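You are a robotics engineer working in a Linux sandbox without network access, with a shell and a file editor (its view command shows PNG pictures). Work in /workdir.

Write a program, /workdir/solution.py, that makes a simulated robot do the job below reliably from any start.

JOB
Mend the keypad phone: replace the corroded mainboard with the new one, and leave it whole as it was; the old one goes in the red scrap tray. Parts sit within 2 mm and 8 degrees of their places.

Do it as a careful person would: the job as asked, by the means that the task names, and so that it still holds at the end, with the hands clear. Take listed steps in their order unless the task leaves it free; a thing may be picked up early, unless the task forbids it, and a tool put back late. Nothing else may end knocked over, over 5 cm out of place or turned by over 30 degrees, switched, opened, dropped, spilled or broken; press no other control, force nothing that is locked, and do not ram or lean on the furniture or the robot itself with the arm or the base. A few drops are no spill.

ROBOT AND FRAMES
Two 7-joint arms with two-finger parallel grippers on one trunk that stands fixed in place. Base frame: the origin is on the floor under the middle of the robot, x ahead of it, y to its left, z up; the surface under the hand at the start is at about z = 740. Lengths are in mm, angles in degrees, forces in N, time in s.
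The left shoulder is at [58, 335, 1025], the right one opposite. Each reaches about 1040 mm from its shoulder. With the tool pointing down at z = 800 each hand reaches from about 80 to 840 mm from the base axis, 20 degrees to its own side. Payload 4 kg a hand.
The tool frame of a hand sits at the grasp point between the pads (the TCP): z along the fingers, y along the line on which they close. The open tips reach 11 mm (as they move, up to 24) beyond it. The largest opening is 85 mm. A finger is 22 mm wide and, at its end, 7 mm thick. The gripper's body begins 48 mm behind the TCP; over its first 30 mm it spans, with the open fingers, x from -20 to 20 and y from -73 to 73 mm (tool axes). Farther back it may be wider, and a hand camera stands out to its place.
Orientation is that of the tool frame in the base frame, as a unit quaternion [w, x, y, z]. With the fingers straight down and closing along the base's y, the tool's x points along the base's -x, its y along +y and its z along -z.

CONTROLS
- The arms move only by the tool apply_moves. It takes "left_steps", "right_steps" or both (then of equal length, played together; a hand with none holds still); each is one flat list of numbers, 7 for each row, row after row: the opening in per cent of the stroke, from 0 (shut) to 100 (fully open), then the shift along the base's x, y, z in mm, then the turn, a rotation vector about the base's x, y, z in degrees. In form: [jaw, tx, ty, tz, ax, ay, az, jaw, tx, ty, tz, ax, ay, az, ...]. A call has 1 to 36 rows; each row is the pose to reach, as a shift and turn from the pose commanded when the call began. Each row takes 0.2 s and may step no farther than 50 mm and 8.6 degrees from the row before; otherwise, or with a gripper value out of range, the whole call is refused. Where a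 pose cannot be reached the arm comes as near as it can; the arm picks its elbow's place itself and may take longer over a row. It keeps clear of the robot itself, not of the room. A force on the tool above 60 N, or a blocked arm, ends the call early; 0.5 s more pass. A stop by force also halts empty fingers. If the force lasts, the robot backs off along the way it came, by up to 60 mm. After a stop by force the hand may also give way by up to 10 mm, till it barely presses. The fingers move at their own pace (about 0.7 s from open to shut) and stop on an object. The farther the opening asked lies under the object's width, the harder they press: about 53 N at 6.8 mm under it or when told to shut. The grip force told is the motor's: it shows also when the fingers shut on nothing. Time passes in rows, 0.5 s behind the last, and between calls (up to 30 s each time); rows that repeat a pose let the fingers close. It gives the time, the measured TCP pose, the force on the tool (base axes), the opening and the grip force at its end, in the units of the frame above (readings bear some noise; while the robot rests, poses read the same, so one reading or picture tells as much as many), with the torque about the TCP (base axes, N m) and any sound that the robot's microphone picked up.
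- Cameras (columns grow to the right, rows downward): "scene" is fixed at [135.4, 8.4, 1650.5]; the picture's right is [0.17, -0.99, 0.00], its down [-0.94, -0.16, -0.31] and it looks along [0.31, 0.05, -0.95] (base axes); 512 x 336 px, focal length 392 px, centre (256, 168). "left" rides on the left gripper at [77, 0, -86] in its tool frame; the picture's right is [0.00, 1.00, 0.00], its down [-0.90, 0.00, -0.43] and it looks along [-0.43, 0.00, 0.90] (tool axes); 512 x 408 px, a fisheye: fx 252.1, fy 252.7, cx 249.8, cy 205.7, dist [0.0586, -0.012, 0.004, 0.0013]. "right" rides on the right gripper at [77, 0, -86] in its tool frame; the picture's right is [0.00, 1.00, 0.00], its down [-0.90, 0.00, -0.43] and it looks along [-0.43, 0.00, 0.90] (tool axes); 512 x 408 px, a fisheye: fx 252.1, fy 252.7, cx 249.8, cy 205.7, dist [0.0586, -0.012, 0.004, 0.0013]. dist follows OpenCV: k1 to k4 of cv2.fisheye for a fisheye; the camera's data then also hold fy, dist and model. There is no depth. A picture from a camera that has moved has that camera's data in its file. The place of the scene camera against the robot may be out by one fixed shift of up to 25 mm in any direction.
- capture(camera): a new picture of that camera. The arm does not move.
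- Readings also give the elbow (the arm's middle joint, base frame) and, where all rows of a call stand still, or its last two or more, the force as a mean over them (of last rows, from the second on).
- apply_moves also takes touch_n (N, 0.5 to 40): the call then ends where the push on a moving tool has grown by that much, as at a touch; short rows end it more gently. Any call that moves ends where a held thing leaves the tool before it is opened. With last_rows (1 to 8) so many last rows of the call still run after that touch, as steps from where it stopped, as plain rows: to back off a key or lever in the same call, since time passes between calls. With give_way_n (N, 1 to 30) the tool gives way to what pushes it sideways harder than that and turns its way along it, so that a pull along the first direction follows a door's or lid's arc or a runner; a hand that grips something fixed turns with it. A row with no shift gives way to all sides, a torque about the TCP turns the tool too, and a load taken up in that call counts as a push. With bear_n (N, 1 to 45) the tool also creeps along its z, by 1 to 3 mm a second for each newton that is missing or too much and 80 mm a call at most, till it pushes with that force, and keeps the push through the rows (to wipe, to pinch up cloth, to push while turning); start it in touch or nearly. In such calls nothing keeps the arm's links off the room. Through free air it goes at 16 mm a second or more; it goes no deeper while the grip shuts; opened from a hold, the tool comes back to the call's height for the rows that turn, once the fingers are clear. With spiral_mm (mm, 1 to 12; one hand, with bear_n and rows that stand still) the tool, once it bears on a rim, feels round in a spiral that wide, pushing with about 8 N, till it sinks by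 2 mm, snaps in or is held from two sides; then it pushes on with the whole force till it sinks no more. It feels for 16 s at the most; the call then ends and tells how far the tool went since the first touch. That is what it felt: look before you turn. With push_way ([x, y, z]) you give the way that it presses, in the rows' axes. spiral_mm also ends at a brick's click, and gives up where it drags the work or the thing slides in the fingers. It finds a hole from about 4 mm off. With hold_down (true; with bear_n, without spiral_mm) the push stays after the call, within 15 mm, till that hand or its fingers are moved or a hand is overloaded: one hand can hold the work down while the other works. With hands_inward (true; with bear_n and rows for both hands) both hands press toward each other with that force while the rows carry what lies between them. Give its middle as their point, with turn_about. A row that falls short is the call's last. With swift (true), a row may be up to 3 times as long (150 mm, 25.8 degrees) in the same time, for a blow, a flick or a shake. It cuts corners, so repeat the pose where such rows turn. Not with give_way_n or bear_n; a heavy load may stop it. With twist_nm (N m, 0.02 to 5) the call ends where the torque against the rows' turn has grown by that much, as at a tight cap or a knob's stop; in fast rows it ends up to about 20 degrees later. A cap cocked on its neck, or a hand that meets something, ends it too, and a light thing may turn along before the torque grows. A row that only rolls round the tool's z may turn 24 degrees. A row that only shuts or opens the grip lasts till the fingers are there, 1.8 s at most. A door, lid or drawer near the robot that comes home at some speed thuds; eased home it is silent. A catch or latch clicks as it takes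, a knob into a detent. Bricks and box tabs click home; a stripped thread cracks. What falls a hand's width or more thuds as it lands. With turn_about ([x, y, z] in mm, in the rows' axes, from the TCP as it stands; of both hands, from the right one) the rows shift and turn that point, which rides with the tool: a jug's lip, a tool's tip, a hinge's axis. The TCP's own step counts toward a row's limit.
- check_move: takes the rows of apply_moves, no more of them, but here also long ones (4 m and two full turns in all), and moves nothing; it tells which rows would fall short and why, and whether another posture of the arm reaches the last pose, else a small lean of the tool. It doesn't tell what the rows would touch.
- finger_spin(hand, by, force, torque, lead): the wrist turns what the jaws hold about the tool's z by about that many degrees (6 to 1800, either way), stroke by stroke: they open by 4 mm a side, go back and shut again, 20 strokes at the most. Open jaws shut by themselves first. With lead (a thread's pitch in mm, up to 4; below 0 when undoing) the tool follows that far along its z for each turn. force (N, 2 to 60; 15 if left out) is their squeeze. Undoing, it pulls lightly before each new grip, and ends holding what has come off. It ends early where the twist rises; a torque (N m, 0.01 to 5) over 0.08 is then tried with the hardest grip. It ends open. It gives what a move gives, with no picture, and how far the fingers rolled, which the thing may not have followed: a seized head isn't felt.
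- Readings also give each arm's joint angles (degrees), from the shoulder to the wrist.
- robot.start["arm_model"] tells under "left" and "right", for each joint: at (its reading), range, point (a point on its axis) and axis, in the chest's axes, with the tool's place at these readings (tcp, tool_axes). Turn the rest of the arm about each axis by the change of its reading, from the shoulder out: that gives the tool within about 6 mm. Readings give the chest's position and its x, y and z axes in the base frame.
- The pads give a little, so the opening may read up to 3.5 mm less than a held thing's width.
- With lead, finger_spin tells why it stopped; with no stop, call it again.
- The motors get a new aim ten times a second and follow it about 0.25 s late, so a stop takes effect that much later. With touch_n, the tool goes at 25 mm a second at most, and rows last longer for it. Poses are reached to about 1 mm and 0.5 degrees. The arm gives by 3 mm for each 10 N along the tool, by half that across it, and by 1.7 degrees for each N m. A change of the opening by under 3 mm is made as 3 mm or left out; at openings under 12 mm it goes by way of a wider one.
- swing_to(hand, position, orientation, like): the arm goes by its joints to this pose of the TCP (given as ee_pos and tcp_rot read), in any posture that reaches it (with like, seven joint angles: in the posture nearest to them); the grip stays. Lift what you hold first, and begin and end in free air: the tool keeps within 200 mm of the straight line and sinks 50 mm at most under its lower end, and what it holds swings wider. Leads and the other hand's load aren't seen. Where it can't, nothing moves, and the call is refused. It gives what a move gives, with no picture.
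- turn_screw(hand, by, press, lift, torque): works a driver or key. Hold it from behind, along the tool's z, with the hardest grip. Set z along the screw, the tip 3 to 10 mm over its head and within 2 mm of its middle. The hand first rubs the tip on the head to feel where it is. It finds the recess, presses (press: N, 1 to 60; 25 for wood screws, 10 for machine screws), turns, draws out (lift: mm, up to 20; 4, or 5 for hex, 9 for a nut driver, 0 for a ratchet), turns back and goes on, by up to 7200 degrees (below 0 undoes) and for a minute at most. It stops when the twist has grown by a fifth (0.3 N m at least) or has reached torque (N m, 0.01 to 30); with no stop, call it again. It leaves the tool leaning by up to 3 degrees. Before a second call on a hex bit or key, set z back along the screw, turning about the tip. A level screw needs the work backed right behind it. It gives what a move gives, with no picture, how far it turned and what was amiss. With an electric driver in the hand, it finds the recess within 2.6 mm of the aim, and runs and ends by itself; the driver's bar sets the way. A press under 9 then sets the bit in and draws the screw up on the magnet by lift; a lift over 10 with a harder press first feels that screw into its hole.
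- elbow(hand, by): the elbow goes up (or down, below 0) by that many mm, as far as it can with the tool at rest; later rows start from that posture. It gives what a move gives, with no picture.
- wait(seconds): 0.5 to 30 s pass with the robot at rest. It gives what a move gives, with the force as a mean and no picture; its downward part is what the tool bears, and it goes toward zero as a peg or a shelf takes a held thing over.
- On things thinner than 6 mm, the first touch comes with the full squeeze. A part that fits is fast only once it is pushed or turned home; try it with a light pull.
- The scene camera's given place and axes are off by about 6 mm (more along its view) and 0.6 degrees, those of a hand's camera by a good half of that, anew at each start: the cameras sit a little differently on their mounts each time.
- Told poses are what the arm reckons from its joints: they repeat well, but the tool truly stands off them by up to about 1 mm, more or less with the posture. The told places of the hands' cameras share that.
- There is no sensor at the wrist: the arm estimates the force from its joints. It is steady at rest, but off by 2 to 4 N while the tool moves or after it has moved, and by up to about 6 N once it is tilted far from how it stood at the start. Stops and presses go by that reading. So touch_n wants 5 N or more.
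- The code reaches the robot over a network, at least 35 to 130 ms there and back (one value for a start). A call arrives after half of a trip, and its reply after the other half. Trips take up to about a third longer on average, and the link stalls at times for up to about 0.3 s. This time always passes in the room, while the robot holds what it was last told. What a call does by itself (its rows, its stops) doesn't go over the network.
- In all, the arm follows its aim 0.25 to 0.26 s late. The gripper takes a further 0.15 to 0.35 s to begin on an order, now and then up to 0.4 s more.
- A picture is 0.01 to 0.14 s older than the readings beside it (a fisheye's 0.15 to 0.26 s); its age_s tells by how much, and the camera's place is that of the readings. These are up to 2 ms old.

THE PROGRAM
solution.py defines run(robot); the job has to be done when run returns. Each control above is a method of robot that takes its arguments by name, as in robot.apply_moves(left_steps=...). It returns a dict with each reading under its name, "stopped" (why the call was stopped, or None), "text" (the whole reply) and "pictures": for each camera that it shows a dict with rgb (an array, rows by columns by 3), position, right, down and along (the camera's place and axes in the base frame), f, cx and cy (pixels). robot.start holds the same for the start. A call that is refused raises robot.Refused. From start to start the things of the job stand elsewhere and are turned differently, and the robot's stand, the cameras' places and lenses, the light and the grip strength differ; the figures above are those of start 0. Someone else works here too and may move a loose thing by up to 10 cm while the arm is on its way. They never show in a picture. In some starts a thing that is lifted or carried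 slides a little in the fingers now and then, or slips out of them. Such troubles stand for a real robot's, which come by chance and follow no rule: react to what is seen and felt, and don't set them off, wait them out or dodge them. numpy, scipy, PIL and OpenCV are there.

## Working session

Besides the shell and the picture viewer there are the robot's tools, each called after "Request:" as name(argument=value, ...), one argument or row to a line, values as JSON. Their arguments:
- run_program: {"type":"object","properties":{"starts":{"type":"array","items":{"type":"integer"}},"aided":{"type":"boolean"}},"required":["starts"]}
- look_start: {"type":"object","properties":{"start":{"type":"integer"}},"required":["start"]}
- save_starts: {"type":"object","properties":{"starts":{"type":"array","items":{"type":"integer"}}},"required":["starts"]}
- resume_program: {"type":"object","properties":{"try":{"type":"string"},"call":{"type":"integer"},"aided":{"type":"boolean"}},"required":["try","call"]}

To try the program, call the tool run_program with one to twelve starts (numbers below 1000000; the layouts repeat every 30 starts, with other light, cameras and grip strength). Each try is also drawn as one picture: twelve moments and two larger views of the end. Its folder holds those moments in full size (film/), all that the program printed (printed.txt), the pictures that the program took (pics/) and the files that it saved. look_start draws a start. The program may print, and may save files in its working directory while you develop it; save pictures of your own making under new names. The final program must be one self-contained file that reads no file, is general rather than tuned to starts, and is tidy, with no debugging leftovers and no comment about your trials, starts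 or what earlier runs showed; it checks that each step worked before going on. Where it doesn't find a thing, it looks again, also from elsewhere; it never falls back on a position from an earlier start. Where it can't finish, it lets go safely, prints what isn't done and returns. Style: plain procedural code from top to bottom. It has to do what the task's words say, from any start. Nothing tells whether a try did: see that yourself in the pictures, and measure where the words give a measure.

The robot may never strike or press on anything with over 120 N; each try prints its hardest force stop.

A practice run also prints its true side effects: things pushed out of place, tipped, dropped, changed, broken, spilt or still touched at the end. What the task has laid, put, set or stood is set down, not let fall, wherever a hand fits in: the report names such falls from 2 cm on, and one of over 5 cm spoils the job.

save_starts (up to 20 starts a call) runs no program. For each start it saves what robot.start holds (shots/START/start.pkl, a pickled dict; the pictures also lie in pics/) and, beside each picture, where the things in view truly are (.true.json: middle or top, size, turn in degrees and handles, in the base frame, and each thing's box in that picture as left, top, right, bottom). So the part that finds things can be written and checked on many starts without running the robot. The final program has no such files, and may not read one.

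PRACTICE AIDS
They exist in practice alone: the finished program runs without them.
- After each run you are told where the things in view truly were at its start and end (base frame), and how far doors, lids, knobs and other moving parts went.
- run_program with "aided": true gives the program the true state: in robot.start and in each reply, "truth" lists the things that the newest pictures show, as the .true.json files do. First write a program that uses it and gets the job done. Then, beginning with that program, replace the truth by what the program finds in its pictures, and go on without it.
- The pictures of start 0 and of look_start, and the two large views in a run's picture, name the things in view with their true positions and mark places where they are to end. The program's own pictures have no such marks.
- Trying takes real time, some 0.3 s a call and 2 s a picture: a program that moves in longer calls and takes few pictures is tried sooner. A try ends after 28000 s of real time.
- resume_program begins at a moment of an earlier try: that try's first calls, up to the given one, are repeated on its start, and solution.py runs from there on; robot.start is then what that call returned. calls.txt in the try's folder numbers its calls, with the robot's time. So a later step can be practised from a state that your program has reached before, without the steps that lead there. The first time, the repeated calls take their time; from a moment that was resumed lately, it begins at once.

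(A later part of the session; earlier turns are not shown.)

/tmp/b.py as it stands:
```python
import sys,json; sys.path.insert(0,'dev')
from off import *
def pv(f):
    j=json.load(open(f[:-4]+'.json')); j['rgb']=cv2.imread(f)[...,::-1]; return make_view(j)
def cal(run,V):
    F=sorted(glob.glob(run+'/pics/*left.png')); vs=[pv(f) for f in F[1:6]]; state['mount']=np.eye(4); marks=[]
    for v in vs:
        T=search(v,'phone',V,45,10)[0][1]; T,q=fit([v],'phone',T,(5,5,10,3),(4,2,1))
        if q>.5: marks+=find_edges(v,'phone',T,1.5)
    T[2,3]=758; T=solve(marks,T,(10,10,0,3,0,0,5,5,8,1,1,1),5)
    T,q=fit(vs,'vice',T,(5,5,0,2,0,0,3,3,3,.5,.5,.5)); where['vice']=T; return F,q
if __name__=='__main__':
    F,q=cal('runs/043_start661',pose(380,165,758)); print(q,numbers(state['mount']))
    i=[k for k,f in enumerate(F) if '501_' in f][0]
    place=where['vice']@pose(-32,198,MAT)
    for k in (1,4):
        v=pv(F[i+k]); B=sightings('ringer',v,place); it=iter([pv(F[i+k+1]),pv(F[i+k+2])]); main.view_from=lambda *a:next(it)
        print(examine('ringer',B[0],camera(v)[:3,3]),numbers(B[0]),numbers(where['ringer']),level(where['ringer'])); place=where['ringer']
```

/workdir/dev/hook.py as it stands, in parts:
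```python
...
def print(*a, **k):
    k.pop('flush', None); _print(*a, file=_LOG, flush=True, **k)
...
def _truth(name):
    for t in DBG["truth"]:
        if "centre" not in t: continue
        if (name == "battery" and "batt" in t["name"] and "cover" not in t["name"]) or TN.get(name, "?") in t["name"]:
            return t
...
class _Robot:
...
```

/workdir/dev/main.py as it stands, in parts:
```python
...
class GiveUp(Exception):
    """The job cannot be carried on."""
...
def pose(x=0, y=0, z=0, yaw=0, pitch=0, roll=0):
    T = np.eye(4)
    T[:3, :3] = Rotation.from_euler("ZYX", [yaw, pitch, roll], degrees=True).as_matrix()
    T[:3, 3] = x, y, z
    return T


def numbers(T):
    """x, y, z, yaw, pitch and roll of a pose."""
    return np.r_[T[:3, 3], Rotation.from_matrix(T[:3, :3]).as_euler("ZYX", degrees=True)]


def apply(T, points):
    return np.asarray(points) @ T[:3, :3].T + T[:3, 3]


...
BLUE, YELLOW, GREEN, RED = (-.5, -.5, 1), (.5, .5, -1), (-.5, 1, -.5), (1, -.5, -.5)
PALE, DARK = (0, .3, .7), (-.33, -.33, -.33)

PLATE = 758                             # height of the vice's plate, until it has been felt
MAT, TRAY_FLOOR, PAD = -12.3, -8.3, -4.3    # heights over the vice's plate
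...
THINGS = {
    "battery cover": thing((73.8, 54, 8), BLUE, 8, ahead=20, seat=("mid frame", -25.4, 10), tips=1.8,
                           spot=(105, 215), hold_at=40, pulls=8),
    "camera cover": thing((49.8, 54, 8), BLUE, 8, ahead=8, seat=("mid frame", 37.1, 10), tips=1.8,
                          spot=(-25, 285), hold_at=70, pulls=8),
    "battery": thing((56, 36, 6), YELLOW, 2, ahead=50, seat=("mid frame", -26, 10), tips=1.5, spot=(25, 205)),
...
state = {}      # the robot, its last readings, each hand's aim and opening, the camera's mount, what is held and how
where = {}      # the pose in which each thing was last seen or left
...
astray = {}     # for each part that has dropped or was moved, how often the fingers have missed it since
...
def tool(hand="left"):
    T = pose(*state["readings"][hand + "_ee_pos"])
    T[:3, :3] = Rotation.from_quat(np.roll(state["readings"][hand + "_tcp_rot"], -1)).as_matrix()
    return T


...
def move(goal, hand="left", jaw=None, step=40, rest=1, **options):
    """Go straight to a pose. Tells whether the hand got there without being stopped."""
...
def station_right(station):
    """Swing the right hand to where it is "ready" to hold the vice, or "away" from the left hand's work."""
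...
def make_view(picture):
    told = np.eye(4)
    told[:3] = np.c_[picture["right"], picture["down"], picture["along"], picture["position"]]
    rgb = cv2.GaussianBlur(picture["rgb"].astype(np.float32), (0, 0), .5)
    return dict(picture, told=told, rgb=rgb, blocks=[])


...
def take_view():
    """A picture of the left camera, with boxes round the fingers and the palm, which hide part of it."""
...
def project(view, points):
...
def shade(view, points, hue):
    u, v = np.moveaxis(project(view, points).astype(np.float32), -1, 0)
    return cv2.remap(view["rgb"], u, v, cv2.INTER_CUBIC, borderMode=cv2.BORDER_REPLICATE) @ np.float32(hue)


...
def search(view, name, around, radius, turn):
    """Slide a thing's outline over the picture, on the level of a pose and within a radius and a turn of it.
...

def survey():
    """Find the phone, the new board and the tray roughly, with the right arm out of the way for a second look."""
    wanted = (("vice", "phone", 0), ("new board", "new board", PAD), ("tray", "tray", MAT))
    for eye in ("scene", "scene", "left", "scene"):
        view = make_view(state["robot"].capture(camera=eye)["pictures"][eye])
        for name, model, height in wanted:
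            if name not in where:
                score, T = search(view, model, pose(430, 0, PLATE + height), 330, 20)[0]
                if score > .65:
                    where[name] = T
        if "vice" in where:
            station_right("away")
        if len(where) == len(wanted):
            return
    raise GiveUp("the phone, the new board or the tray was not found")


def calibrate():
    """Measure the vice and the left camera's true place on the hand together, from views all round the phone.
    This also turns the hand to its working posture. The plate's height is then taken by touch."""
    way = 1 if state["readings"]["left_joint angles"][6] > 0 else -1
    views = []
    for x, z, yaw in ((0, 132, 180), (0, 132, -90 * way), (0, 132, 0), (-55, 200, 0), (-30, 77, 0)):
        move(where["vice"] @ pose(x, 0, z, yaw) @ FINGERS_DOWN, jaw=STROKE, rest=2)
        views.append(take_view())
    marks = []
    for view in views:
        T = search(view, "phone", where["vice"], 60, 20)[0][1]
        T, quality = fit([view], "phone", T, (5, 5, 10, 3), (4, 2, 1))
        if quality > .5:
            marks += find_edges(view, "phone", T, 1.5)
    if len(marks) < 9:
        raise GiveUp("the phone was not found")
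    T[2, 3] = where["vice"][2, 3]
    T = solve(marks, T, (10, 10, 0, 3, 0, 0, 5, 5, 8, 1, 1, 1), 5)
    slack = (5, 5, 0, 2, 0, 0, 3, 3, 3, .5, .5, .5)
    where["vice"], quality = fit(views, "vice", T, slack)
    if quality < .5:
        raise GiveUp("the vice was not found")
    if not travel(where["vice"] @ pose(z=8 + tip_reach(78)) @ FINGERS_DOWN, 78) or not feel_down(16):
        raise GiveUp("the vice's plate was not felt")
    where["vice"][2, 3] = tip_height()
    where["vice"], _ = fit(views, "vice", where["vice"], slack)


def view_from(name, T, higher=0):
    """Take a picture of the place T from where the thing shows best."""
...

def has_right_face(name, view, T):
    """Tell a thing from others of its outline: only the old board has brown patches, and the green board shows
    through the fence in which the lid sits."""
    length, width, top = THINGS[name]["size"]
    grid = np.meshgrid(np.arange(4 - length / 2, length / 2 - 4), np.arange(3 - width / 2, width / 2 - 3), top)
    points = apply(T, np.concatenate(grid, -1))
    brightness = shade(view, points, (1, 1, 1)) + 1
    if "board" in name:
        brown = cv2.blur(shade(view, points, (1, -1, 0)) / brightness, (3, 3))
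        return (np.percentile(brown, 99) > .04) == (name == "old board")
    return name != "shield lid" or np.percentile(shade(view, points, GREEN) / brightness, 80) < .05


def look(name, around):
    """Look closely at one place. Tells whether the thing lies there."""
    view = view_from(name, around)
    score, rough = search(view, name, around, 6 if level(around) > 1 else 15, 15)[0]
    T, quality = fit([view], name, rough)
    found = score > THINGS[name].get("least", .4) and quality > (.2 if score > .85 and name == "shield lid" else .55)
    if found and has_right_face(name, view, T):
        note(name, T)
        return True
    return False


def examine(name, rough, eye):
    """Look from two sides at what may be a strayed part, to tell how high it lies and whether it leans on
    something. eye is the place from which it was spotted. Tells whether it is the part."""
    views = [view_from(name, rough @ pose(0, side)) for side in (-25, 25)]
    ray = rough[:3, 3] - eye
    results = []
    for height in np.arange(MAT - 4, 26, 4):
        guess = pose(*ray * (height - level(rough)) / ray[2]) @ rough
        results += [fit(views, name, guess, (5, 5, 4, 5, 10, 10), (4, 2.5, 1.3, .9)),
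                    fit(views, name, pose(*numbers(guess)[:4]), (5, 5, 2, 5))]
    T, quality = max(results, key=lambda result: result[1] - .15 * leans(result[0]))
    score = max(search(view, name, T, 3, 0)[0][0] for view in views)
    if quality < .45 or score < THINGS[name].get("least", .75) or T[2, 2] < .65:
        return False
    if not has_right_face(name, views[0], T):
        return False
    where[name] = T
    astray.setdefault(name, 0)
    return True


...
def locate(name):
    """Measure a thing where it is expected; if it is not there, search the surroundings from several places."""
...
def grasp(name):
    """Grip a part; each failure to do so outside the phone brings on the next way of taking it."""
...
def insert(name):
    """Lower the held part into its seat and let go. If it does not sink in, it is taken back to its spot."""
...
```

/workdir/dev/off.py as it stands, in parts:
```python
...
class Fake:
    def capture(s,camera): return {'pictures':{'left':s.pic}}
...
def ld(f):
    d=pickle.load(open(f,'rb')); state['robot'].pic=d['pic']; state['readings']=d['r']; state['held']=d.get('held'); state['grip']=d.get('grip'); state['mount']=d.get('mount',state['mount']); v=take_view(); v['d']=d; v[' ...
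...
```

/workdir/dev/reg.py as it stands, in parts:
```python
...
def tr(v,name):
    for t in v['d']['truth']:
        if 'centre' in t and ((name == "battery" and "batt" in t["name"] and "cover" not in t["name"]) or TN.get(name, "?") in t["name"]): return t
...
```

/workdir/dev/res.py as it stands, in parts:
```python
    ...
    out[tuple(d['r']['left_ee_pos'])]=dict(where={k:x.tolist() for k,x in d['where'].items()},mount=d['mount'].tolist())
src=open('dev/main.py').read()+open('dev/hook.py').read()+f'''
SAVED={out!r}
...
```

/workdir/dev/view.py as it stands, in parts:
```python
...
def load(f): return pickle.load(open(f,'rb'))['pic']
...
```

```bash
cd /workdir; cat > dev/sv2.py <<'EOF'
import sys,json,os; sys.path.insert(0,'dev')
from off import *
from multiprocessing import Pool
def one(d):
    s=pickle.load(open(d+'/start.pkl','rb')); state['mount']=np.eye(4)
    V=None
    for e in ('scene','left','right'):
        j=json.load(open(f'{d}/pics/000_{e}.true.json'))
        L=j if isinstance(j,list) else j.get('things',j)
        for t in L:
            if 'phone vice' in t['name'] and 'centre' in t: V=t['centre']
    out=[]
    for e in ('scene','left','right'):
        v=make_view(s['pictures'][e])
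        c=search(v,'phone',pose(430,0,PLATE),330,20)
        good=[(sc,norm(T[:2,3]-V[:2])) for sc,T in c if norm(T[:2,3]-V[:2])<60] if V else []
        bad=[sc for sc,T in c if not V or norm(T[:2,3]-V[:2])>=60]
        out+=[good[0][0] if good else 0, good[0][1] if good else -1, bad[0]]
    return d,V,s['pictures']['scene']['position'],out,s['left_ee_pos'],s['right_ee_pos']
if __name__=='__main__':
    for d,V,p,o,l,r in Pool(8).map(one,sorted(glob.glob('shots/*'),key=lambda d:int(d[6:]))):
        print('%-5s'%d[6:],np.array(V[:2],int) if V else None,np.array(p,int),' | '.join('%.2f e%3.0f f%.2f'%tuple(o[i:i+3]) for i in (0,3,6)))
EOF
OMP_NUM_THREADS=1 python dev/sv2.py
```

```text
0     [430 115] [ 135    8 1650] 0.98 e 29 f0.29 | 0.95 e  4 f0.36 | 0.97 e  5 f0.35
1     [380 165] [ 187   40 1666] 0.94 e 12 f0.25 | 0.96 e  5 f0.36 | 0.89 e  3 f0.36
2     [430 165] [ 195   36 1685] 0.95 e 11 f0.23 | 0.55 e  4 f0.40 | 0.97 e  1 f0.35
3     [480 115] [  70   55 1989] 0.94 e 26 f0.31 | 0.97 e  3 f0.35 | 0.94 e  6 f0.36
4     [380 115] [ 188  -19 1675] 0.95 e 36 f0.36 | 0.60 e  6 f0.37 | 0.67 e  7 f0.37
5     [380 115] [ 184  157 1677] 0.94 e 19 f0.36 | 0.73 e  2 f0.42 | 0.92 e  9 f0.35
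6     [380 115] [  66   80 1627] 0.97 e 16 f0.32 | 0.97 e  7 f0.47 | 0.95 e  4 f0.37
7     [430  15] [ 264 -209 1672] 0.94 e  9 f0.36 | 0.97 e  2 f0.38 | 0.97 e  2 f0.44
8     [380 115] [ 173  126 1675] 0.96 e 21 f0.40 | 0.98 e  5 f0.35 | 0.66 e 13 f0.44
9     [380  65] [ 155  -18 1695] 0.96 e 10 f0.25 | 0.96 e 10 f0.35 | 0.95 e  5 f0.35
10    [380 115] [ 115  -68 1652] 0.98 e 18 f0.39 | 0.65 e  6 f0.41 | 0.58 e  6 f0.37
11    [380 115] [ 173  215 1657] 0.98 e 18 f0.35 | 0.94 e  3 f0.35 | 0.94 e  7 f0.41
12    [380 115] [ 215 -126 1678] 0.92 e 12 f0.35 | 0.98 e  5 f0.40 | 0.94 e  2 f0.36
13    [430 165] [ 242  230 1685] 0.97 e 19 f0.35 | 0.61 e  3 f0.41 | 0.97 e  2 f0.35
14    [380 115] [ 172  -89 1636] 0.95 e  9 f0.37 | 0.82 e  5 f0.37 | 0.95 e  0 f0.43
15    [430 165] [  59  -49 1998] 0.96 e 20 f0.35 | 0.97 e  5 f0.37 | 0.98 e  2 f0.35
16    [480  65] [ 272   93 1661] 0.97 e 18 f0.35 | 0.99 e  6 f0.35 | 0.98 e  9 f0.35
17    [380 115] [ 186  148 1649] 0.97 e  6 f0.35 | 0.96 e  4 f0.38 | 0.74 e  1 f0.37
18    [380 115] [ 142  -70 1670] 0.96 e 15 f0.27 | 0.96 e  2 f0.39 | 0.64 e  4 f0.37
19    [430 165] [ 265  336 1666] 0.97 e 10 f0.36 | 0.97 e  1 f0.35 | 0.96 e  3 f0.35
20    [430  65] [  97   27 1640] 0.98 e 25 f0.31 | 0.97 e  4 f0.35 | 0.97 e  4 f0.35
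21    [380  65] [ 221  -49 1681] 0.97 e 21 f0.32 | 0.97 e  8 f0.38 | 0.96 e  2 f0.38
22    [480 165] [ 202  -38 1676] 0.95 e 18 f0.35 | 0.97 e  2 f0.35 | 0.78 e 11 f0.36
23    [380 115] [  97   60 1653] 0.98 e 13 f0.29 | 0.65 e  2 f0.38 | 0.94 e 10 f0.35
24    [380  65] [ 208  129 1648] 0.97 e 20 f0.38 | 0.97 e  6 f0.40 | 0.72 e 15 f0.35
25    [480 165] [ 296  212 1660] 0.97 e 15 f0.37 | 0.99 e  4 f0.35 | 0.96 e  4 f0.35
26    [480 165] [ 162  -37 2013] 0.96 e 16 f0.35 | 0.97 e  3 f0.35 | 0.96 e  8 f0.35
27    [380 115] [-171 -400 1849] 0.98 e 16 f0.35 | 0.97 e  6 f0.39 | 0.65 e  5 f0.40
28    [380 115] [  52   -3 1657] 0.98 e  8 f0.28 | 0.94 e  4 f0.35 | 0.97 e  6 f0.35
29    [480 165] [ 282   88 1712] 0.95 e 12 f0.35 | 0.98 e  2 f0.35 | 0.98 e  4 f0.35
5001  [380  65] [ 138  -15 1677] 0.97 e 23 f0.24 | 0.98 e 10 f0.49 | 0.90 e  6 f0.35
5102  [430 165] [ 126   25 1657] 0.97 e 25 f0.35 | 0.97 e  7 f0.35 | 0.98 e  4 f0.35
5203  [430 165] [-165 1651 2145] 0.97 e 44 f0.24 | 0.97 e  4 f0.35 | 0.98 e  2 f0.35
5304  [380  65] [  63 -446 1479] 0.97 e 16 f0.35 | 0.97 e  4 f0.36 | 0.82 e 10 f0.41
5405  [380 115] [ 139  -16 1651] 0.97 e 19 f0.34 | 0.76 e  3 f0.35 | 0.96 e  2 f0.39
5506  [480  65] [ 201  119 1657] 0.98 e 12 f0.35 | 0.97 e  4 f0.35 | 0.97 e  4 f0.36
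5607  [380 115] [  19   51 1684] 0.98 e 19 f0.27 | 0.97 e 10 f0.39 | 0.95 e  8 f0.35
5708  [380 115] [  38  961 1550] 0.98 e 21 f0.30 | 0.98 e  3 f0.39 | 0.84 e  9 f0.37
5809  [430 165] [ 163   64 1665] 0.96 e 10 f0.26 | 0.97 e  3 f0.40 | 0.97 e  5 f0.35
5910  [430 115] [ 238  -21 1667] 0.94 e 15 f0.32 | 0.97 e  9 f0.35 | 0.94 e  5 f0.41
6011  [380 115] [ -71  169 1957] 0.96 e  4 f0.26 | 0.96 e  6 f0.35 | 0.94 e  5 f0.35
6112  [480 165] [ 297  155 1719] 0.94 e  5 f0.35 | 0.97 e  4 f0.41 | 0.97 e  4 f0.35
6213  [480 115] [ 297  262 1679] 0.97 e 19 f0.35 | 0.98 e  1 f0.35 | 0.91 e  7 f0.35
6314  [380 115] [ 141   97 1642] 0.98 e 10 f0.34 | 0.74 e  7 f0.44 | 0.93 e  2 f0.42
6415  [480 165] [ 137   77 1634] 0.97 e 11 f0.35 | 0.98 e 10 f0.35 | 0.97 e  3 f0.35
6516  [380 115] [  97  -98 1639] 0.95 e  6 f0.36 | 0.63 e  5 f0.36 | 0.94 e  4 f0.36
6617  [380 115] [ 157  224 1630] 0.98 e 15 f0.37 | 0.97 e  4 f0.38 | 0.97 e 10 f0.37
6718  [380 115] [ -40 -360 1431] 0.98 e 30 f0.35 | 0.73 e  1 f0.35 | 0.96 e  2 f0.40
6819  [380  65] [ 130  -85 1682] 0.95 e  3 f0.26 | 0.95 e  3 f0.35 | 0.77 e 11 f0.40
6920  [430  65] [  98   76 1628] 0.98 e 15 f0.35 | 0.95 e  5 f0.35 | 0.96 e  5 f0.36
7001  [380 115] [  48   -5 1634] 0.98 e 22 f0.32 | 0.69 e  1 f0.36 | 0.92 e  2 f0.40
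7102  [480 165] [ 292  150 1724] 0.96 e 22 f0.35 | 0.98 e  3 f0.35 | 0.97 e  4 f0.36
7203  [480 115] [ 201   -6 1691] 0.97 e 22 f0.36 | 0.98 e  2 f0.35 | 0.92 e  1 f0.35
7304  [380 115] [ 191  -31 1666] 0.95 e  8 f0.29 | 0.97 e  4 f0.35 | 0.95 e  6 f0.36
7405  [480 165] [ 165    6 1623] 0.97 e 17 f0.35 | 0.97 e  3 f0.35 | 0.97 e  3 f0.35
7506  [380 115] [ 115  109 1636] 0.97 e 21 f0.35 | 0.97 e  4 f0.37 | 0.58 e  4 f0.37
7607  [380 115] [  75   35 1631] 0.97 e  6 f0.30 | 0.97 e  3 f0.36 | 0.95 e  6 f0.43
7708  [380 115] [ 130    0 1683] 0.97 e  9 f0.33 | 0.98 e  4 f0.40 | 0.62 e  1 f0.37
7809  [380  65] [ 158  -67 1685] 0.95 e 11 f0.28 | 0.95 e  5 f0.35 | 0.97 e  6 f0.37
7910  [430  65] [ 152  -11 1635] 0.97 e  8 f0.27 | 0.96 e  3 f0.35 | 0.97 e  4 f0.44
8011  [380 165] [ 226  173 1715] 0.92 e 27 f0.37 | 0.39 e 32 f0.37 | 0.95 e  5 f0.37
8112  [380 115] [-407 1140 1780] 0.96 e 20 f0.23 | 0.97 e 10 f0.40 | 0.66 e  7 f0.37
8213  [380 115] [  67  442 1529] 0.98 e 17 f0.35 | 0.96 e  5 f0.37 | 0.92 e  5 f0.40
8314  [380 115] [ 115 -134 1617] 0.96 e 19 f0.38 | 0.97 e  9 f0.38 | 0.72 e  6 f0.37
8415  [430 165] [ 141  238 1666] 0.97 e 17 f0.35 | 0.97 e  2 f0.39 | 0.98 e  5 f0.35
8516  [480 165] [ 301  149 1698] 0.95 e 11 f0.35 | 0.98 e  2 f0.35 | 0.97 e  5 f0.35
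8617  [430  15] [ 141 -214 1633] 0.98 e 19 f0.35 | 0.95 e  0 f0.36 | 0.93 e  2 f0.37
8718  [380 115] [ 177  109 1686] 0.96 e  9 f0.35 | 0.98 e  3 f0.36 | 0.92 e  3 f0.35
8819  [480 165] [ 314  163 1718] 0.94 e 20 f0.35 | 0.98 e  1 f0.36 | 0.98 e  4 f0.35
8920  [380 115] [ 194 -143 1649] 0.95 e 22 f0.35 | 0.97 e  3 f0.36 | 0.62 e  7 f0.37
```

```bash
cd /workdir; cat > dev/face2.py <<'EOF'
import sys,re; sys.path.insert(0,'dev')
from off import *
from multiprocessing import Pool
sys.argv=sys.argv[:1]
from reg import tr
jobs=[]
for r in sorted(glob.glob('runs/0[34][0-9]_start*')):
    try: L=open(r+'/log.txt',errors='ignore').read()
    except: continue
    for m in re.finditer(r'(v\d\d\d) look (.{13}) (ok|NO)',L):
        if m[2].strip() in ('tray','new board','old board'): jobs.append((r,m[1],m[2].strip()))
def stat(name,view,T):
    length, width, top = THINGS[name]["size"]
    grid = np.meshgrid(np.arange(4 - length / 2, length / 2 - 4), np.arange(3 - width / 2, width / 2 - 3), top)
    points = apply(T, np.concatenate(grid, -1))
    b = shade(view, points, (1, 1, 1)) + 1
    h = shade(view, points, THINGS[name]['hue'])/b
    return np.percentile(h,[50,60,75])
def one(j):
    r,f,name=j
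    v=ld(f'{r}/{f}.pkl'); t=tr(v,name)
    if not t or t['tilt']>2: return
    T=pose(t['centre'][0],t['centre'][1],t['foot_top_z'][0],t['yaw']+90)
    if np.abs(project(v,T[:3,3])-[250,200]).max()>170: return
    w=THINGS[name]['size'][1]
    return name,bool(v['d']['held']),np.r_[stat(name,v,T),stat(name,v,T@pose(0,w*.85))]
R=[x for x in Pool(8).map(one,jobs) if x]
for k in sorted({x[:2] for x in R}):
    A=np.array([x[2] for x in R if x[:2]==k]); print(k,len(A),'true min',A[:,:3].min(0),'med',np.median(A[:,:3],0),' false max',A[:,3:].max(0))
EOF
OMP_NUM_THREADS=1 python dev/face2.py
```

```text
('new board', False) 33 true min [0.08 0.13 0.16] med [0.13 0.15 0.18]  false max [0.02 0.02 0.02]
('new board', True) 24 true min [0.09 0.11 0.14] med [0.11 0.13 0.16]  false max [0.01 0.01 0.01]
('old board', False) 46 true min [0.04 0.07 0.11] med [0.1  0.11 0.14]  false max [0.01 0.02 0.02]
('tray', False) 24 true min [0.27 0.31 0.35] med [0.33 0.36 0.39]  false max [-0.01 -0.01 -0.  ]
('tray', True) 22 true min [-0.03  0.04  0.27] med [0.28 0.31 0.35]  false max [-0.01 -0.01 -0.01]
```

```bash
cd /workdir; python - <<'EOF'
s=open('dev/main.py').read()
old=s[s.index('def survey():'):s.index('def calibrate():')]
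new='''def survey():
    """Find the phone roughly with whichever camera has a clear view of it; if none has, shift the left hand."""
    for x, y in ((-80, 0), (0, 100), (80, 0)):
        for eye in ("left", "right", "scene"):
            view = make_view(state["robot"].capture(camera=eye)["pictures"][eye])
            score, where["vice"] = search(view, "phone", pose(430, 0, PLATE), 330, 20)[0]
            if score > .75:
                return
        move(pose(x, y) @ state["left aim"])
    raise GiveUp("the phone was not found")


'''
s=s.replace(old,new)
old=s[s.index('def has_right_face'):s.index('def look(')]
new='''def has_right_face(name, view, T):
    """Tell a thing from others of its outline: the tray is red, a board is green and only the old one has brown
    patches, and the board shows through the fence in which the lid sits."""
    length, width, top = THINGS[name]["size"]
    grid = np.meshgrid(np.arange(4 - length / 2, length / 2 - 4), np.arange(3 - width / 2, width / 2 - 3), top)
    points = apply(T, np.concatenate(grid, -1))

    def tint(hue, percentile):
        return np.percentile(cv2.blur(shade(view, points, hue) / (shade(view, points, (1, 1, 1)) + 1), (3, 3)), percentile)

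    if "board" in name:
        return tint(GREEN, 75) > .05 and (tint(BROWN, 99) > .04) == (name == "old board")
    if name == "tray":
        return tint(RED, 75) > .12
    return name != "shield lid" or tint(GREEN, 80) < .05


'''
new=new.replace('''    def tint(hue, percentile):
        return np.percentile(cv2.blur(shade(view, points, hue) / (shade(view, points, (1, 1, 1)) + 1), (3, 3)), percentile)
''','''    brightness = shade(view, points, (1, 1, 1)) + 1

    def tint(hue, percentile):
        return np.percentile(cv2.blur(shade(view, points, hue) / brightness, (3, 3)), percentile)
''').replace("-1))\n\n    brightness","-1))\n    brightness")
s=s.replace(old,new)
s=s.replace("PALE, DARK = (0, .3, .7), (-.33, -.33, -.33)","PALE, DARK, BROWN = (0, .3, .7), (-.33, -.33, -.33), (1, -1, 0)")
s=s.replace('''def examine(name, rough, eye):''','''def find_on_mat(name, height):
    """Spot a large thing from high over one stretch of the mat after the other, and confirm it from close by."""
    for y in (-170, 170, -330, 0):
        place = where["vice"] @ pose(0, y, height)
        view = view_from(name, place, 130)
        if any(score > .5 and look(name, T) for score, T in search(view, name, place, 170, 20)):
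            return
    raise GiveUp(f"the {name} was not found")


def examine(name, rough, eye):''')
s=s.replace('''    survey()
    rough = where["vice"][:3, 3].copy()
    calibrate()
    for name in ("new board", "tray"):
        where[name][:3, 3] += where["vice"][:3, 3] - rough
''','''    survey()
    station_right("away")
    calibrate()
    find_on_mat("new board", PAD)
    find_on_mat("tray", MAT)
''')
open('dev/main.py','w').write(s)
EOF
grep -n "def has_right_face" -A18 dev/main.py; tail -3 runs/043_start103/calls.txt; grep capture runs/043_start103/calls.txt | awk '{printf "%s:%s ", $1,$2}'; ls runs/043_start103/pics | grep left.png | tr '\n' ' '
```

```text
534:def has_right_face(name, view, T):
535-    """Tell a thing from others of its outline: the tray is red, a board is green and only the old one has brown
536-    patches, and the board shows through the fence in which the lid sits."""
537-    length, width, top = THINGS[name]["size"]
538-    grid = np.meshgrid(np.arange(4 - length / 2, length / 2 - 4), np.arange(3 - width / 2, width / 2 - 3), top)
539-    points = apply(T, np.concatenate(grid, -1))
540-    brightness = shade(view, points, (1, 1, 1)) + 1
541-
542-    def tint(hue, percentile):
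543-        return np.percentile(cv2.blur(shade(view, points, hue) / brightness, (3, 3)), percentile)
544-
545-    if "board" in name:
546-        return tint(GREEN, 75) > .05 and (tint(BROWN, 99) > .04) == (name == "old board")
547-    if name == "tray":
548-        return tint(RED, 75) > .12
549-    return name != "shield lid" or tint(GREEN, 80) < .05
550-
551-
552-def look(name, around):
415 636.6 s apply_moves
416 636.7 s capture
417 638.4 s apply_moves
1:0.1 4:6.5 6:10.1 8:13.6 10:15.4 12:17.3 18:28.8 20:30.4 22:32.1 44:72.8 46:75.2 48:76.6 50:78.2 72:116.3 74:119.0 76:120.4 78:122.3 94:150.0 96:152.2 98:153.8 100:155.7 116:183.2 118:185.4 120:186.9 122:188.3 167:258.7 169:260.6 171:262.2 173:263.8 189:290.8 191:292.8 193:294.2 195:296.4 208:320.1 210:321.9 212:323.4 214:325.0 225:343.6 230:348.8 232:350.4 234:356.0 236:357.8 238:362.9 242:367.0 244:372.1 246:373.5 248:378.2 252:382.6 254:387.7 256:389.2 258:393.4 262:397.6 264:402.8 266:404.2 268:408.3 272:412.5 274:417.5 276:419.1 278:423.8 282:427.9 284:433.1 286:434.6 288:438.6 290:439.9 292:445.5 294:446.8 296:452.2 298:457.9 300:459.5 302:463.8 304:465.1 306:469.6 308:470.9 310:477.3 314:481.3 316:486.5 318:488.0 320:492.2 322:493.6 324:498.7 328:502.4 330:506.6 332:508.1 334:512.7 338:516.9 340:521.2 342:522.7 344:527.1 348:531.8 350:536.1 352:537.7 354:542.6 358:546.8 360:551.7 362:553.3 364:557.8 366:559.2 368:563.9 370:565.2 372:571.1 374:577.0 376:578.5 378:584.4 380:585.7 382:590.8 384:591.9 386:593.5 390:598.0 392:602.9 394:604.5 396:608.6 400:612.8 402:617.6 404:619.1 406:623.3 410:627.6 412:631.7 414:633.2 416:636.7 000_left.png 005_left.png 007_left.png 010_left.png 012_left.png 014_left.png 022_left.png 024_left.png 027_left.png 056_left.png 059_left.png 061_left.png 063_left.png 091_left.png 094_left.png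 096_left.png 098_left.png 118_left.png 120_left.png 122_left.png 124_left.png 143_left.png 145_left.png 147_left.png 150_left.png 200_left.png 202_left.png 204_left.png 207_left.png 224_left.png 226_left.png 229_left.png 231_left.png 245_left.png 247_left.png 249_left.png 251_left.png 263_left.png 269_left.png 271_left.png 273_left.png 275_left.png 277_left.png 282_left.png 284_left.png 286_left.png 288_left.png 292_left.png 295_left.png 297_left.png 299_left.png 303_left.png 305_left.png 307_left.png 310_left.png 314_left.png 316_left.png 318_left.png 320_left.png 324_left.png 327_left.png 329_left.png 331_left.png 333_left.png 335_left.png 337_left.png 339_left.png 342_left.png 344_left.png 346_left.png 348_left.png 350_left.png 352_left.png 354_left.png 358_left.png 361_left.png 363_left.png 365_left.png 367_left.png 369_left.png 373_left.png 375_left.png 377_left.png 380_left.png 384_left.png 386_left.png 388_left.png 390_left.png 394_left.png 396_left.png 398_left.png 401_left.png 405_left.png 407_left.png 409_left.png 411_left.png 413_left.png 415_left.png 417_left.png 419_left.png 422_left.png 424_left.png 426_left.png 428_left.png 430_left.png 432_left.png 434_left.png 438_left.png 441_left.png 443_left.png 445_left.png 449_left.png 451_left.png 453_left.png 455_left.png 459_left.png 461_left.png 463_left.png 466_left.png 
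```

```bash
cd /workdir; cat > /tmp/c.py <<'EOF'
import sys; sys.path.insert(0,'/tmp')
from b import *
F,q=cal('runs/043_start103',pose(430,165,758)); print(q)
print('MOUNT=',tuple(np.round(numbers(state['mount']),2).tolist()),'; VICE=',tuple(np.round(numbers(where['vice']),2).tolist()))
EOF
OMP_NUM_THREADS=1 python /tmp/c.py | tee /tmp/cal.txt; cat > dev/x9.py <<'EOF'

def run(robot):
    rd = robot.wait(seconds=.5)
    class R(_Robot):
        def __getattr__(s, k):
            f = _Robot.__getattr__(s, k)
            def g(**kw):
                t0 = state["readings"]["time_s"]; out = f(**kw)
                if k == "apply_moves" and "touch_n" in kw:
                    print('%.1fs' % (out["time_s"] - t0), len(kw["left_steps"]) // 7, 'rows', out["left_ee_pos"], 'F', out["left_wrist_force"], (out["stopped"] or '')[:40], [l[:150] for l in out["text"].splitlines() if 'short' in l])
                return out
            return g
    state.update(robot=R(robot), readings=rd, held=None, station="away", mount=pose(*MOUNT), snapped=set())
    for hand in ("left", "right"):
        state[hand + " aim"], state[hand + " jaw"] = tool(hand), rd[hand + "_opening"]
    where["vice"] = pose(*VICE)
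    take_view(); t = _truth("old board"); print(t); print(_truth("new board"))
    where["old board"] = pose(*t["centre"][:2], 746); astray["old board"] = 0
    for k in range(2):
        try:
            locate("old board"); print(numbers(where["old board"]))
            grasp("old board"); print('held'); break
        except Mishap as m:
            print(m)
    _print(open('log.txt').read())
EOF
(cat dev/main.py dev/hook.py; tail -1 /tmp/cal.txt | sed 's/^ *//'; cat dev/x9.py) > solution.py; python -c "import solution"; rm -f log.txt
```

```text
1.0
MOUNT= (-4.74, -0.31, -4.22, -0.68, 0.18, -0.35) ; VICE= (430.67, 165.04, 758.0, 0.27, 0.0, 0.0)
```

Request:
resume_program(
  try="043_start103",
  call=230,
  aided=true,
)

```text
start 103: the program ran to its end; ended at 376 s after 17 calls; force stops 0; side effects: none; picture: runs/047_start103/film.png
truly, at the start (base frame, mm): new mainboard middle [485.0, 50.0, 756.0], turned -90.0 degrees; front shell middle [430.0, 165.0, 763.0], turned -90.0 degrees; mid frame middle [430.0, 165.0, 769.0], turned -90.0 degrees; battery cover middle [405.0, 165.0, 777.0], turned -90.0 degrees; camera cover middle [467.0, 165.0, 777.0], turned -90.0 degrees; red scrap tray top [385.0, -70.0, 750.0], turned -90.0 degrees; scrap tray middle [385.0, -70.0, 755.0], turned -90.0 degrees; phone vice middle [430.0, 165.0, 754.0], turned -90.0 degrees; grey work board middle [430.0, 165.0, 747.0], turned -90.0 degrees; keypad phone leaflet middle [728.0, 176.0, 873.0], turned -96.0 degrees
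truly, at the end (base frame, mm): new mainboard middle [486.0, 52.0, 756.0], turned -90.0 degrees; shield lid middle [398.0, 304.0, 748.0], turned -89.0 degrees; small camera middle [398.0, 255.0, 750.0], turned -90.0 degrees; slim battery middle [454.0, 370.0, 749.0], turned -90.0 degrees; ringer middle [397.0, 363.0, 749.0], turned -90.0 degrees; front shell middle [432.0, 170.0, 763.0], turned -88.0 degrees; mid frame middle [493.0, 290.0, 752.0], turned -89.0 degrees; battery cover middle [535.0, 380.0, 750.0], turned -90.0 degrees; corroded mainboard middle [388.0, 42.0, 755.0], turned -89.0 degrees; red scrap tray top [386.0, -68.0, 750.0], turned -90.0 degrees; scrap tray middle [386.0, -68.0, 755.0], turned -90.0 degrees; phone vice middle [432.0, 170.0, 754.0], turned -88.0 degrees; grey work board middle [431.0, 167.0, 747.0], turned -90.0 degrees; keypad phone leaflet middle [728.0, 176.0, 873.0], turned -96.0 degrees
{'name': 'corroded mainboard', 'centre': [388.0, 42.0, 755.0], 'size': [46.0, 112.0, 5.0], 'yaw': -89.0, 'tilt': 7, 'foot_top_z': [746.0, 765.0]}
{'name': 'new mainboard', 'centre': [486.0, 52.0, 756.0], 'size': [46.0, 112.0, 5.0], 'yaw': -90.0, 'tilt': 0, 'foot_top_z': [754.0, 759.0]}
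Searching for the old board.
   357 v004 examine old board True s 0.75 qflat 0.22 lvl -5.8 [ 1.4 -7.   0.6] err   1.3   0.2 z  6.2 yaw  0.4 tilt 7
[389.3  42.2 752.2   1.4  -7.    0.6]
something is in the fingers' way
Searching for the old board.
   371 v007 examine old board True s 0.75 qflat 0.38 lvl -6.2 [ 1.4 -6.7 -0.2] err   1.7   0.0 z  5.8 yaw  0.4 tilt 7
[389.7  42.  751.8   1.4  -6.7  -0.2]
something is in the fingers' way
```

```bash
cd /workdir; sed -i 's/if k == "apply_moves" and "touch_n" in kw:/if k == "apply_moves":/; s/out\["left_wrist_force"\], (out/out["left_wrist_force"], out["left_joint angles"], kw["left_steps"][-7:], (out/; s/range(2)/range(1)/' dev/x9.py; (cat dev/main.py dev/hook.py; tail -1 /tmp/cal.txt | sed 's/^ *//'; cat dev/x9.py) > solution.py; python -c "import solution"; rm -f log.txt
```

```text
(no output)
```

Request:
resume_program(
  try="043_start103",
  call=230,
  aided=true,
)

```text
start 103: the program ran to its end; ended at 362 s after 9 calls; force stops 0; side effects: none; picture: runs/048_start103/film.png
truly, at the start (base frame, mm): new mainboard middle [485.0, 50.0, 756.0], turned -90.0 degrees; front shell middle [430.0, 165.0, 763.0], turned -90.0 degrees; mid frame middle [430.0, 165.0, 769.0], turned -90.0 degrees; battery cover middle [405.0, 165.0, 777.0], turned -90.0 degrees; camera cover middle [467.0, 165.0, 777.0], turned -90.0 degrees; red scrap tray top [385.0, -70.0, 750.0], turned -90.0 degrees; scrap tray middle [385.0, -70.0, 755.0], turned -90.0 degrees; phone vice middle [430.0, 165.0, 754.0], turned -90.0 degrees; grey work board middle [430.0, 165.0, 747.0], turned -90.0 degrees; keypad phone leaflet middle [728.0, 176.0, 873.0], turned -96.0 degrees
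truly, at the end (base frame, mm): new mainboard middle [486.0, 52.0, 756.0], turned -90.0 degrees; shield lid middle [398.0, 304.0, 748.0], turned -89.0 degrees; small camera middle [398.0, 255.0, 750.0], turned -90.0 degrees; slim battery middle [454.0, 370.0, 749.0], turned -90.0 degrees; ringer middle [397.0, 363.0, 749.0], turned -90.0 degrees; front shell middle [432.0, 170.0, 763.0], turned -88.0 degrees; mid frame middle [493.0, 290.0, 752.0], turned -89.0 degrees; battery cover middle [535.0, 380.0, 750.0], turned -90.0 degrees; corroded mainboard middle [388.0, 42.0, 755.0], turned -89.0 degrees; red scrap tray top [386.0, -68.0, 750.0], turned -90.0 degrees; scrap tray middle [386.0, -68.0, 755.0], turned -90.0 degrees; phone vice middle [432.0, 170.0, 754.0], turned -88.0 degrees; grey work board middle [431.0, 167.0, 747.0], turned -90.0 degrees; keypad phone leaflet middle [728.0, 176.0, 873.0], turned -96.0 degrees
{'name': 'corroded mainboard', 'centre': [388.0, 42.0, 755.0], 'size': [46.0, 112.0, 5.0], 'yaw': -89.0, 'tilt': 7, 'foot_top_z': [746.0, 765.0]}
{'name': 'new mainboard', 'centre': [486.0, 52.0, 756.0], 'size': [46.0, 112.0, 5.0], 'yaw': -90.0, 'tilt': 0, 'foot_top_z': [754.0, 759.0]}
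Searching for the old board.
0.9s 4 rows [373.5, 44.2, 839.2] F [-1.5, 1.0, 1.3] [175.3, -65.9, 93.5, 109.6, 68.1, 78.6, -102.5] [100.0, -33.39999999999998, -1.5, 41.700000000000045, 0.45835401359169725, -5.629944149270255e-17, -0.9167080271834086]  ['left hand out of reach, approached as far as the arm can: row 1 (row 1: joint 1 at its end (1 is at the shoulder); short by 9.0 mm and 0.0 degrees)']
4.1s 4 rows [373.8, 43.3, 838.1] F [-1.4, 1.5, 1.1] [175.5, -66.0, 93.6, 109.4, 68.2, 78.6, -102.5] [100.0, -21.100000000000023, -27.200000000000003, -33.10103361463973, 0.45836241644331205, -2.1062984278142292e-17, -0.3437718123324893]  ['left hand out of reach, approached as far as the arm can: row 1 (row 1: joint 1 at its end (1 is at the shoulder); short by 23.0 mm and 1.0 degrees)']
1.5s 4 rows [351.8, 67.1, 806.7] F [-1.9, 0.4, 0.4] [173.7, -67.4, 96.0, 117.1, 72.0, 74.4, -107.7] [100.0, -21.400000000000034, 23.700000000000003, -32.00103361463971, 0.45836119417588433, -0.11459029854397287, -0.4583611941758914]  []
   356 v004 examine old board True s 0.78 qflat -0.02 lvl -5.5 [ 1.5 -7.3  1.4] err   1.4  -0.0 z  6.5 yaw  0.5 tilt 7
[389.4  42.  752.5   1.5  -7.3   1.4]
5.4s 4 rows [370.0, 58.1, 811.4] F [-1.4, 2.5, -0.4] [175.5, -68.0, 95.3, 114.8, 74.4, 77.7, -108.7] [34.705882352941174, 44.35535971134931, -25.624767710589616, 12.380864273787552, 1.4891486472320958, -7.320850962108009, 1.5800608742218245]  ['left hand out of reach, approached as far as the arm can: row 1 (row 1: joint 1 at its end (1 is at the shoulder); short by 6.0 mm and 1.0 degrees)']
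something is in the fingers' way
```

```bash
cd /workdir; cp dev/main_v3.py /tmp/v3.py; cat > dev/jt.py <<'EOF'
import pickle,glob,numpy as np
np.set_printoptions(precision=0,suppress=True,linewidth=200)
for r in sorted(glob.glob('runs/03[0-9]_start*')):
    F=sorted(glob.glob(r+'/v*.pkl'))
    if len(F)<50: continue
    J=np.array([pickle.load(open(f,'rb'))['r']['left_joint angles'] for f in F])
    print(r[5:].ljust(12),'v0',J[0],'v4',J[4],'min',J[5:].min(0),'max',J[5:].max(0))
EOF
python dev/jt.py; python - <<'EOF'
import pickle,glob,numpy as np
J=np.array([pickle.load(open(f,'rb'))['left_joint angles'] for f in glob.glob('/workdir/shots/*/start.pkl')]); print(J.min(0),J.max(0))
EOF
```

```text
030_start0   v0 [  1.  37. -43.  97.  29.  58. 126.] v4 [ 32.  32.   3. 107.  -2.  41. -29.] min [  3.  16.  -7. 102. -11.  28. -34.] max [ 39.  37.   4. 124.  -1.  52.  -2.]
030_start1   v0 [  74.   34.   71.  117.  -39.   58. -163.] v4 [ 43.  24.  20. 125. -14.  33. -12.] min [-14.   9.   5. 100. -17.  18. -46.] max [ 69.  39.  19. 140.  -3.  46.  29.]
030_start2   v0 [  63.   35.   61.  109.  -36.   59. -166.] v4 [ 33.  28.  12. 116.  -9.  37. -15.] min [-17.  24.  -1.  83. -10.  23. -50.] max [ 59.  42.  11. 131.   0.  60.  20.]
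030_start26  v0 [-14.  40. -53.  98.  36.  60. 128.] v4 [ 17.  31.  -5. 109.   4.  40. -24.] min [-16.  11.  -6.  84.  -3.  28. -48.] max [ 52.  44.   3. 122.   4.  60.  14.]
030_start9   v0 [ 17.  30. -35. 104.  21.  52. 119.] v4 [ 52.  29.  11. 114.  -9.  38. -35.] min [ -1.  25.   1.  80.  -9.  23. -59.] max [ 69.  47.  11. 132.  -1.  53.   6.]
034_start0   v0 [  1.  37. -43.  97.  29.  58. 126.] v4 [ 32.  32.   2. 107.  -2.  41. -28.] min [-14.  18.  -9. 102. -11.  -2. -40.] max [ 39.  37.  20. 135.  20.  50.  14.]
034_start15  v0 [  70.   40.   69.  107.  -42.   63. -165.] v4 [ 42.  29.  19. 115. -15.  39. -13.] min [-14.  21.   7. 106. -24.   3. -17.] max [ 44.  36.  20. 133.  -8.  48.  38.]
034_start2   v0 [  63.   35.   61.  109.  -36.   59. -166.] v4 [ 33.  28.  12. 116.  -9.  37. -16.] min [-19.  13.   1. 106. -18.   1. -21.] max [ 38.  35.  13. 134.   0.  48.  29.]
037_start1   v0 [  74.   34.   71.  117.  -39.   58. -163.] v4 [ 43.  24.  20. 125. -15.  33. -12.] min [-28.  20.  -0. 100. -18.  15. -48.] max [ 67.  39.  20. 144.   0.  43.  43.]
037_start2   v0 [  63.   35.   62.  109.  -36.   59. -166.] v4 [ 33.  28.  12. 116.  -9.  37. -15.] min [-20.  24.   0.  94. -10.  21. -48.] max [ 58.  41.  11. 135.  -1.  46.  30.]
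038_start0   v0 [  1.  37. -43.  97.  29.  58. 125.] v4 [ 32.  32.   3. 107.  -2.  41. -28.] min [-15.  17.  -1.  85.  -4.  21. -54.] max [ 59.  45.   4. 135.   0.  50.  14.]
038_start10  v0 [  82.   39.   77.  115.  -43.   62. -165.] v4 [ 53.  25.  24. 123. -18.  35. -15.] min [-20.  21.  -1.  92. -20.  16. -50.] max [ 71.  43.  24. 144.   0.  48.  36.]
038_start11  v0 [  2.  32. -50. 108.  31.  54. 114.] v4 [ 36.  27.  -3. 117.   2.  36. -40.] min [-20.  21.  -4.  90.  -4.  16. -58.] max [ 64.  42.   4. 143.   5.  48.  16.]
038_start13  v0 [  64.   34.   62.  110.  -36.   58. -165.] v4 [ 32.  27.  12. 118. -10.  36. -13.] min [-24.  24.  -1.  94. -11.  20. -47.] max [ 59.  41.  12. 135.   1.  45.  32.]
038_start2   v0 [  63.   35.   62.  109.  -36.   59. -166.] v4 [ 33.  28.  12. 116.  -9.  37. -15.] min [-24.  12.  -1.  94. -10.  21. -49.] max [ 58.  41.  11. 135.   1.  45.  26.]
038_start26  v0 [-14.  40. -53.  98.  36.  60. 128.] v4 [ 17.  31.  -5. 109.   4.  40. -24.] min [-25.  28.  -5.  87.  -3.  26. -48.] max [ 51.  44.   3. 126.   5.  49.  19.]
038_start6   v0 [  8.  28. -39. 110.  23.  50. 121.] v4 [ 43.  26.   6. 120.  -4.  35. -35.] min [-19.  21.  -2.  91.  -7.  16. -57.] max [ 66.  42.   7. 143.   1.  47.  18.]
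038_start8   v0 [  81.   39.   76.  115.  -43.   62. -164.] v4 [ 52.  26.  24. 122. -18.  35. -16.] min [-16.  21.   0.  91. -20.  16. -54.] max [ 69.  42.  23. 144.   1.  48.  35.]
[ -55.4  -49.9  -90.8   72.2  -34.8   71.4 -165.3] [140.7  42.1  94.6  96.   49.6  92.8 163.4]
```

```bash
cd /workdir; python - <<'EOF'
import pickle,glob,numpy as np
np.set_printoptions(precision=0,suppress=True,linewidth=200)
for d in sorted(glob.glob('shots/*'),key=lambda d:int(d[6:])):
    s=pickle.load(open(d+'/start.pkl','rb'))
    if int(d[6:])<30 or s['left_joint angles'][1]<10 or s['right_joint angles'][1]<10:
        print(d[6:].ljust(5),int(d[6:])%30,np.array(s['left_joint angles']),np.array(s['left_ee_pos']),np.array(s['right_joint angles']),np.array(s['right_ee_pos']))
EOF
```

```text
0     0 [-22.  24. -50.  80.  18.  84. 152.] [ 484.  247. 1073.] [ -2.  20. -41.  83.  13.  81. 141.] [ 438. -140. 1066.]
1     1 [  35.   23.   76.   86.  -22.   88. -140.] [ 450.  437. 1089.] [ 22.  23. -17.  78.   7.  80. 142.] [ 454.  -77. 1049.]
2     2 [   4.   36.   46.   72.  -25.   82. -141.] [ 553.  510. 1009.] [ 25.  29. -17.  81.   8.  71. 137.] [458. -42. 984.]
3     3 [  37.   30.   69.   82.  -28.   86. -149.] [ 513.  361. 1052.] [  9.  36. -33.  71.  19.  78. 140.] [535. -95. 995.]
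4     4 [  22.   30.   42.   80.  -20.   78. -160.] [ 553.  356. 1008.] [ -0.  33. -40.  75.  21.  79. 141.] [ 525. -139. 1012.]
5     5 [-49.  40. -76.  89.  39.  82. 151.] [496. 383. 999.] [  3.  22. -37.  84.  13.  79. 139.] [ 443. -122. 1048.]
6     6 [-23.  20. -42.  92.  14.  73. 159.] [ 468.  277. 1023.] [  8.  22. -32.  82.  12.  79. 139.] [ 447. -108. 1047.]
7     7 [ -1.  30. -33.  80.  16.  75. 146.] [ 518.  166. 1000.] [-27.  31. -66.  83.  28.  84. 142.] [ 489. -238. 1048.]
8     8 [  35.   25.   58.   82.  -22.   85. -157.] [ 506.  350. 1062.] [  8.  36. -33.  72.  19.  78. 140.] [534. -99. 993.]
9     9 [-11.  25. -36.  88.  15.  72. 153.] [ 494.  227. 1004.] [ -7.  18. -44.  84.  13.  82. 143.] [ 431. -160. 1076.]
10    10 [  32.   28.   60.   94.  -26.   73. -147.] [494. 387. 988.] [ -7.  33. -45.  81.  23.  76. 141.] [ 517. -170.  997.]
11    11 [-31.  24. -58.  85.  20.  82. 152.] [ 471.  272. 1064.] [ 26.  25. -13.  80.   6.  75. 141.] [ 456.  -60. 1017.]
12    12 [138. -50.  83.  96.  50.  91. 123.] [ 472.  268. 1002.] [ 17.  22. -23.  74.   8.  85. 141.] [ 451.  -89. 1082.]
13    13 [  10.   33.   49.   78.  -25.   79. -141.] [ 537.  485. 1004.] [ 38.  15.  -6.  83.   2.  82. 137.] [ 373.  -49. 1076.]
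14    14 [  34.   30.   68.   88.  -28.   81. -145.] [ 501.  392. 1026.] [ 20.  24. -21.  76.   8.  82. 140.] [ 454.  -74. 1059.]
15    15 [  33.   35.   70.   87.  -33.   82. -142.] [ 517.  393. 1009.] [ 42.  21.  -4.  89.   2.  70. 134.] [ 376.  -18. 1004.]
16    16 [ -5.  18. -21.  83.   6.  80. 163.] [ 481.  252. 1065.] [-15.  15. -47.  87.  11.  83. 147.] [ 419. -190. 1084.]
17    17 [140. -48.  84.  92.  48.  93. 125.] [ 477.  260. 1021.] [  7.  34. -32.  70.  17.  81. 142.] [ 532. -111. 1018.]
18    18 [-24.  21. -48.  80.  15.  86. 156.] [ 476.  264. 1088.] [  4.  34. -34.  74.  19.  78. 142.] [ 529. -124. 1004.]
19    19 [  10.   15.   32.   93.   -8.   74. -156.] [ 453.  433. 1034.] [ 43.  20.  -2.  88.   1.  71. 135.] [ 376.  -18. 1008.]
20    20 [ -1.  15. -32.  85.   8.  82. 149.] [ 427.  170. 1080.] [ -4.  19. -42.  82.  12.  84. 142.] [ 434. -150. 1086.]
21    21 [ -8.  28. -41.  77.  18.  82. 148.] [ 508.  193. 1047.] [ -8.  19. -44.  88.  13.  78. 143.] [ 430. -162. 1054.]
22    22 [  36.   30.   66.   81.  -27.   86. -152.] [ 517.  355. 1054.] [  5.  34. -35.  73.  19.  78. 141.] [ 531. -118. 1002.]
23    23 [  27.   31.   59.   82.  -26.   82. -148.] [ 526.  399. 1027.] [ -0.  20. -38.  86.  12.  78. 142.] [ 438. -140. 1050.]
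24    24 [-10.  24. -35.  86.  14.  74. 154.] [ 494.  226. 1017.] [-23.  33. -60.  88.  29.  76. 140.] [ 494. -224.  996.]
25    25 [-55.  33. -91.  91.  33.  89. 144.] [ 430.  333. 1070.] [ 19.  25. -22.  80.   9.  77. 139.] [ 454.  -70. 1026.]
26    26 [-38.  25. -66.  86.  23.  84. 151.] [ 462.  285. 1070.] [ 39.  18.  -6.  88.   2.  74. 135.] [ 375.  -34. 1031.]
27    27 [  29.   25.   60.   81.  -22.   86. -151.] [ 501.  395. 1068.] [  4.  34. -34.  75.  19.  77. 142.] [ 529. -126.  996.]
28    28 [  28.   18.   40.   94.  -12.   72. -165.] [ 470.  345. 1018.] [ 35.  16.  -9.  84.   2.  80. 136.] [ 373.  -46. 1066.]
29    29 [-47.  24. -74.  86.  24.  88. 153.] [ 445.  313. 1090.] [ 15.  22. -24.  78.   9.  82. 141.] [ 450.  -92. 1061.]
7809  9 [141. -38.  95.  87.  38.  89. 135.] [ 481.  253. 1053.] [ -6.  19. -43.  86.  13.  80. 142.] [ 433. -157. 1064.]
```

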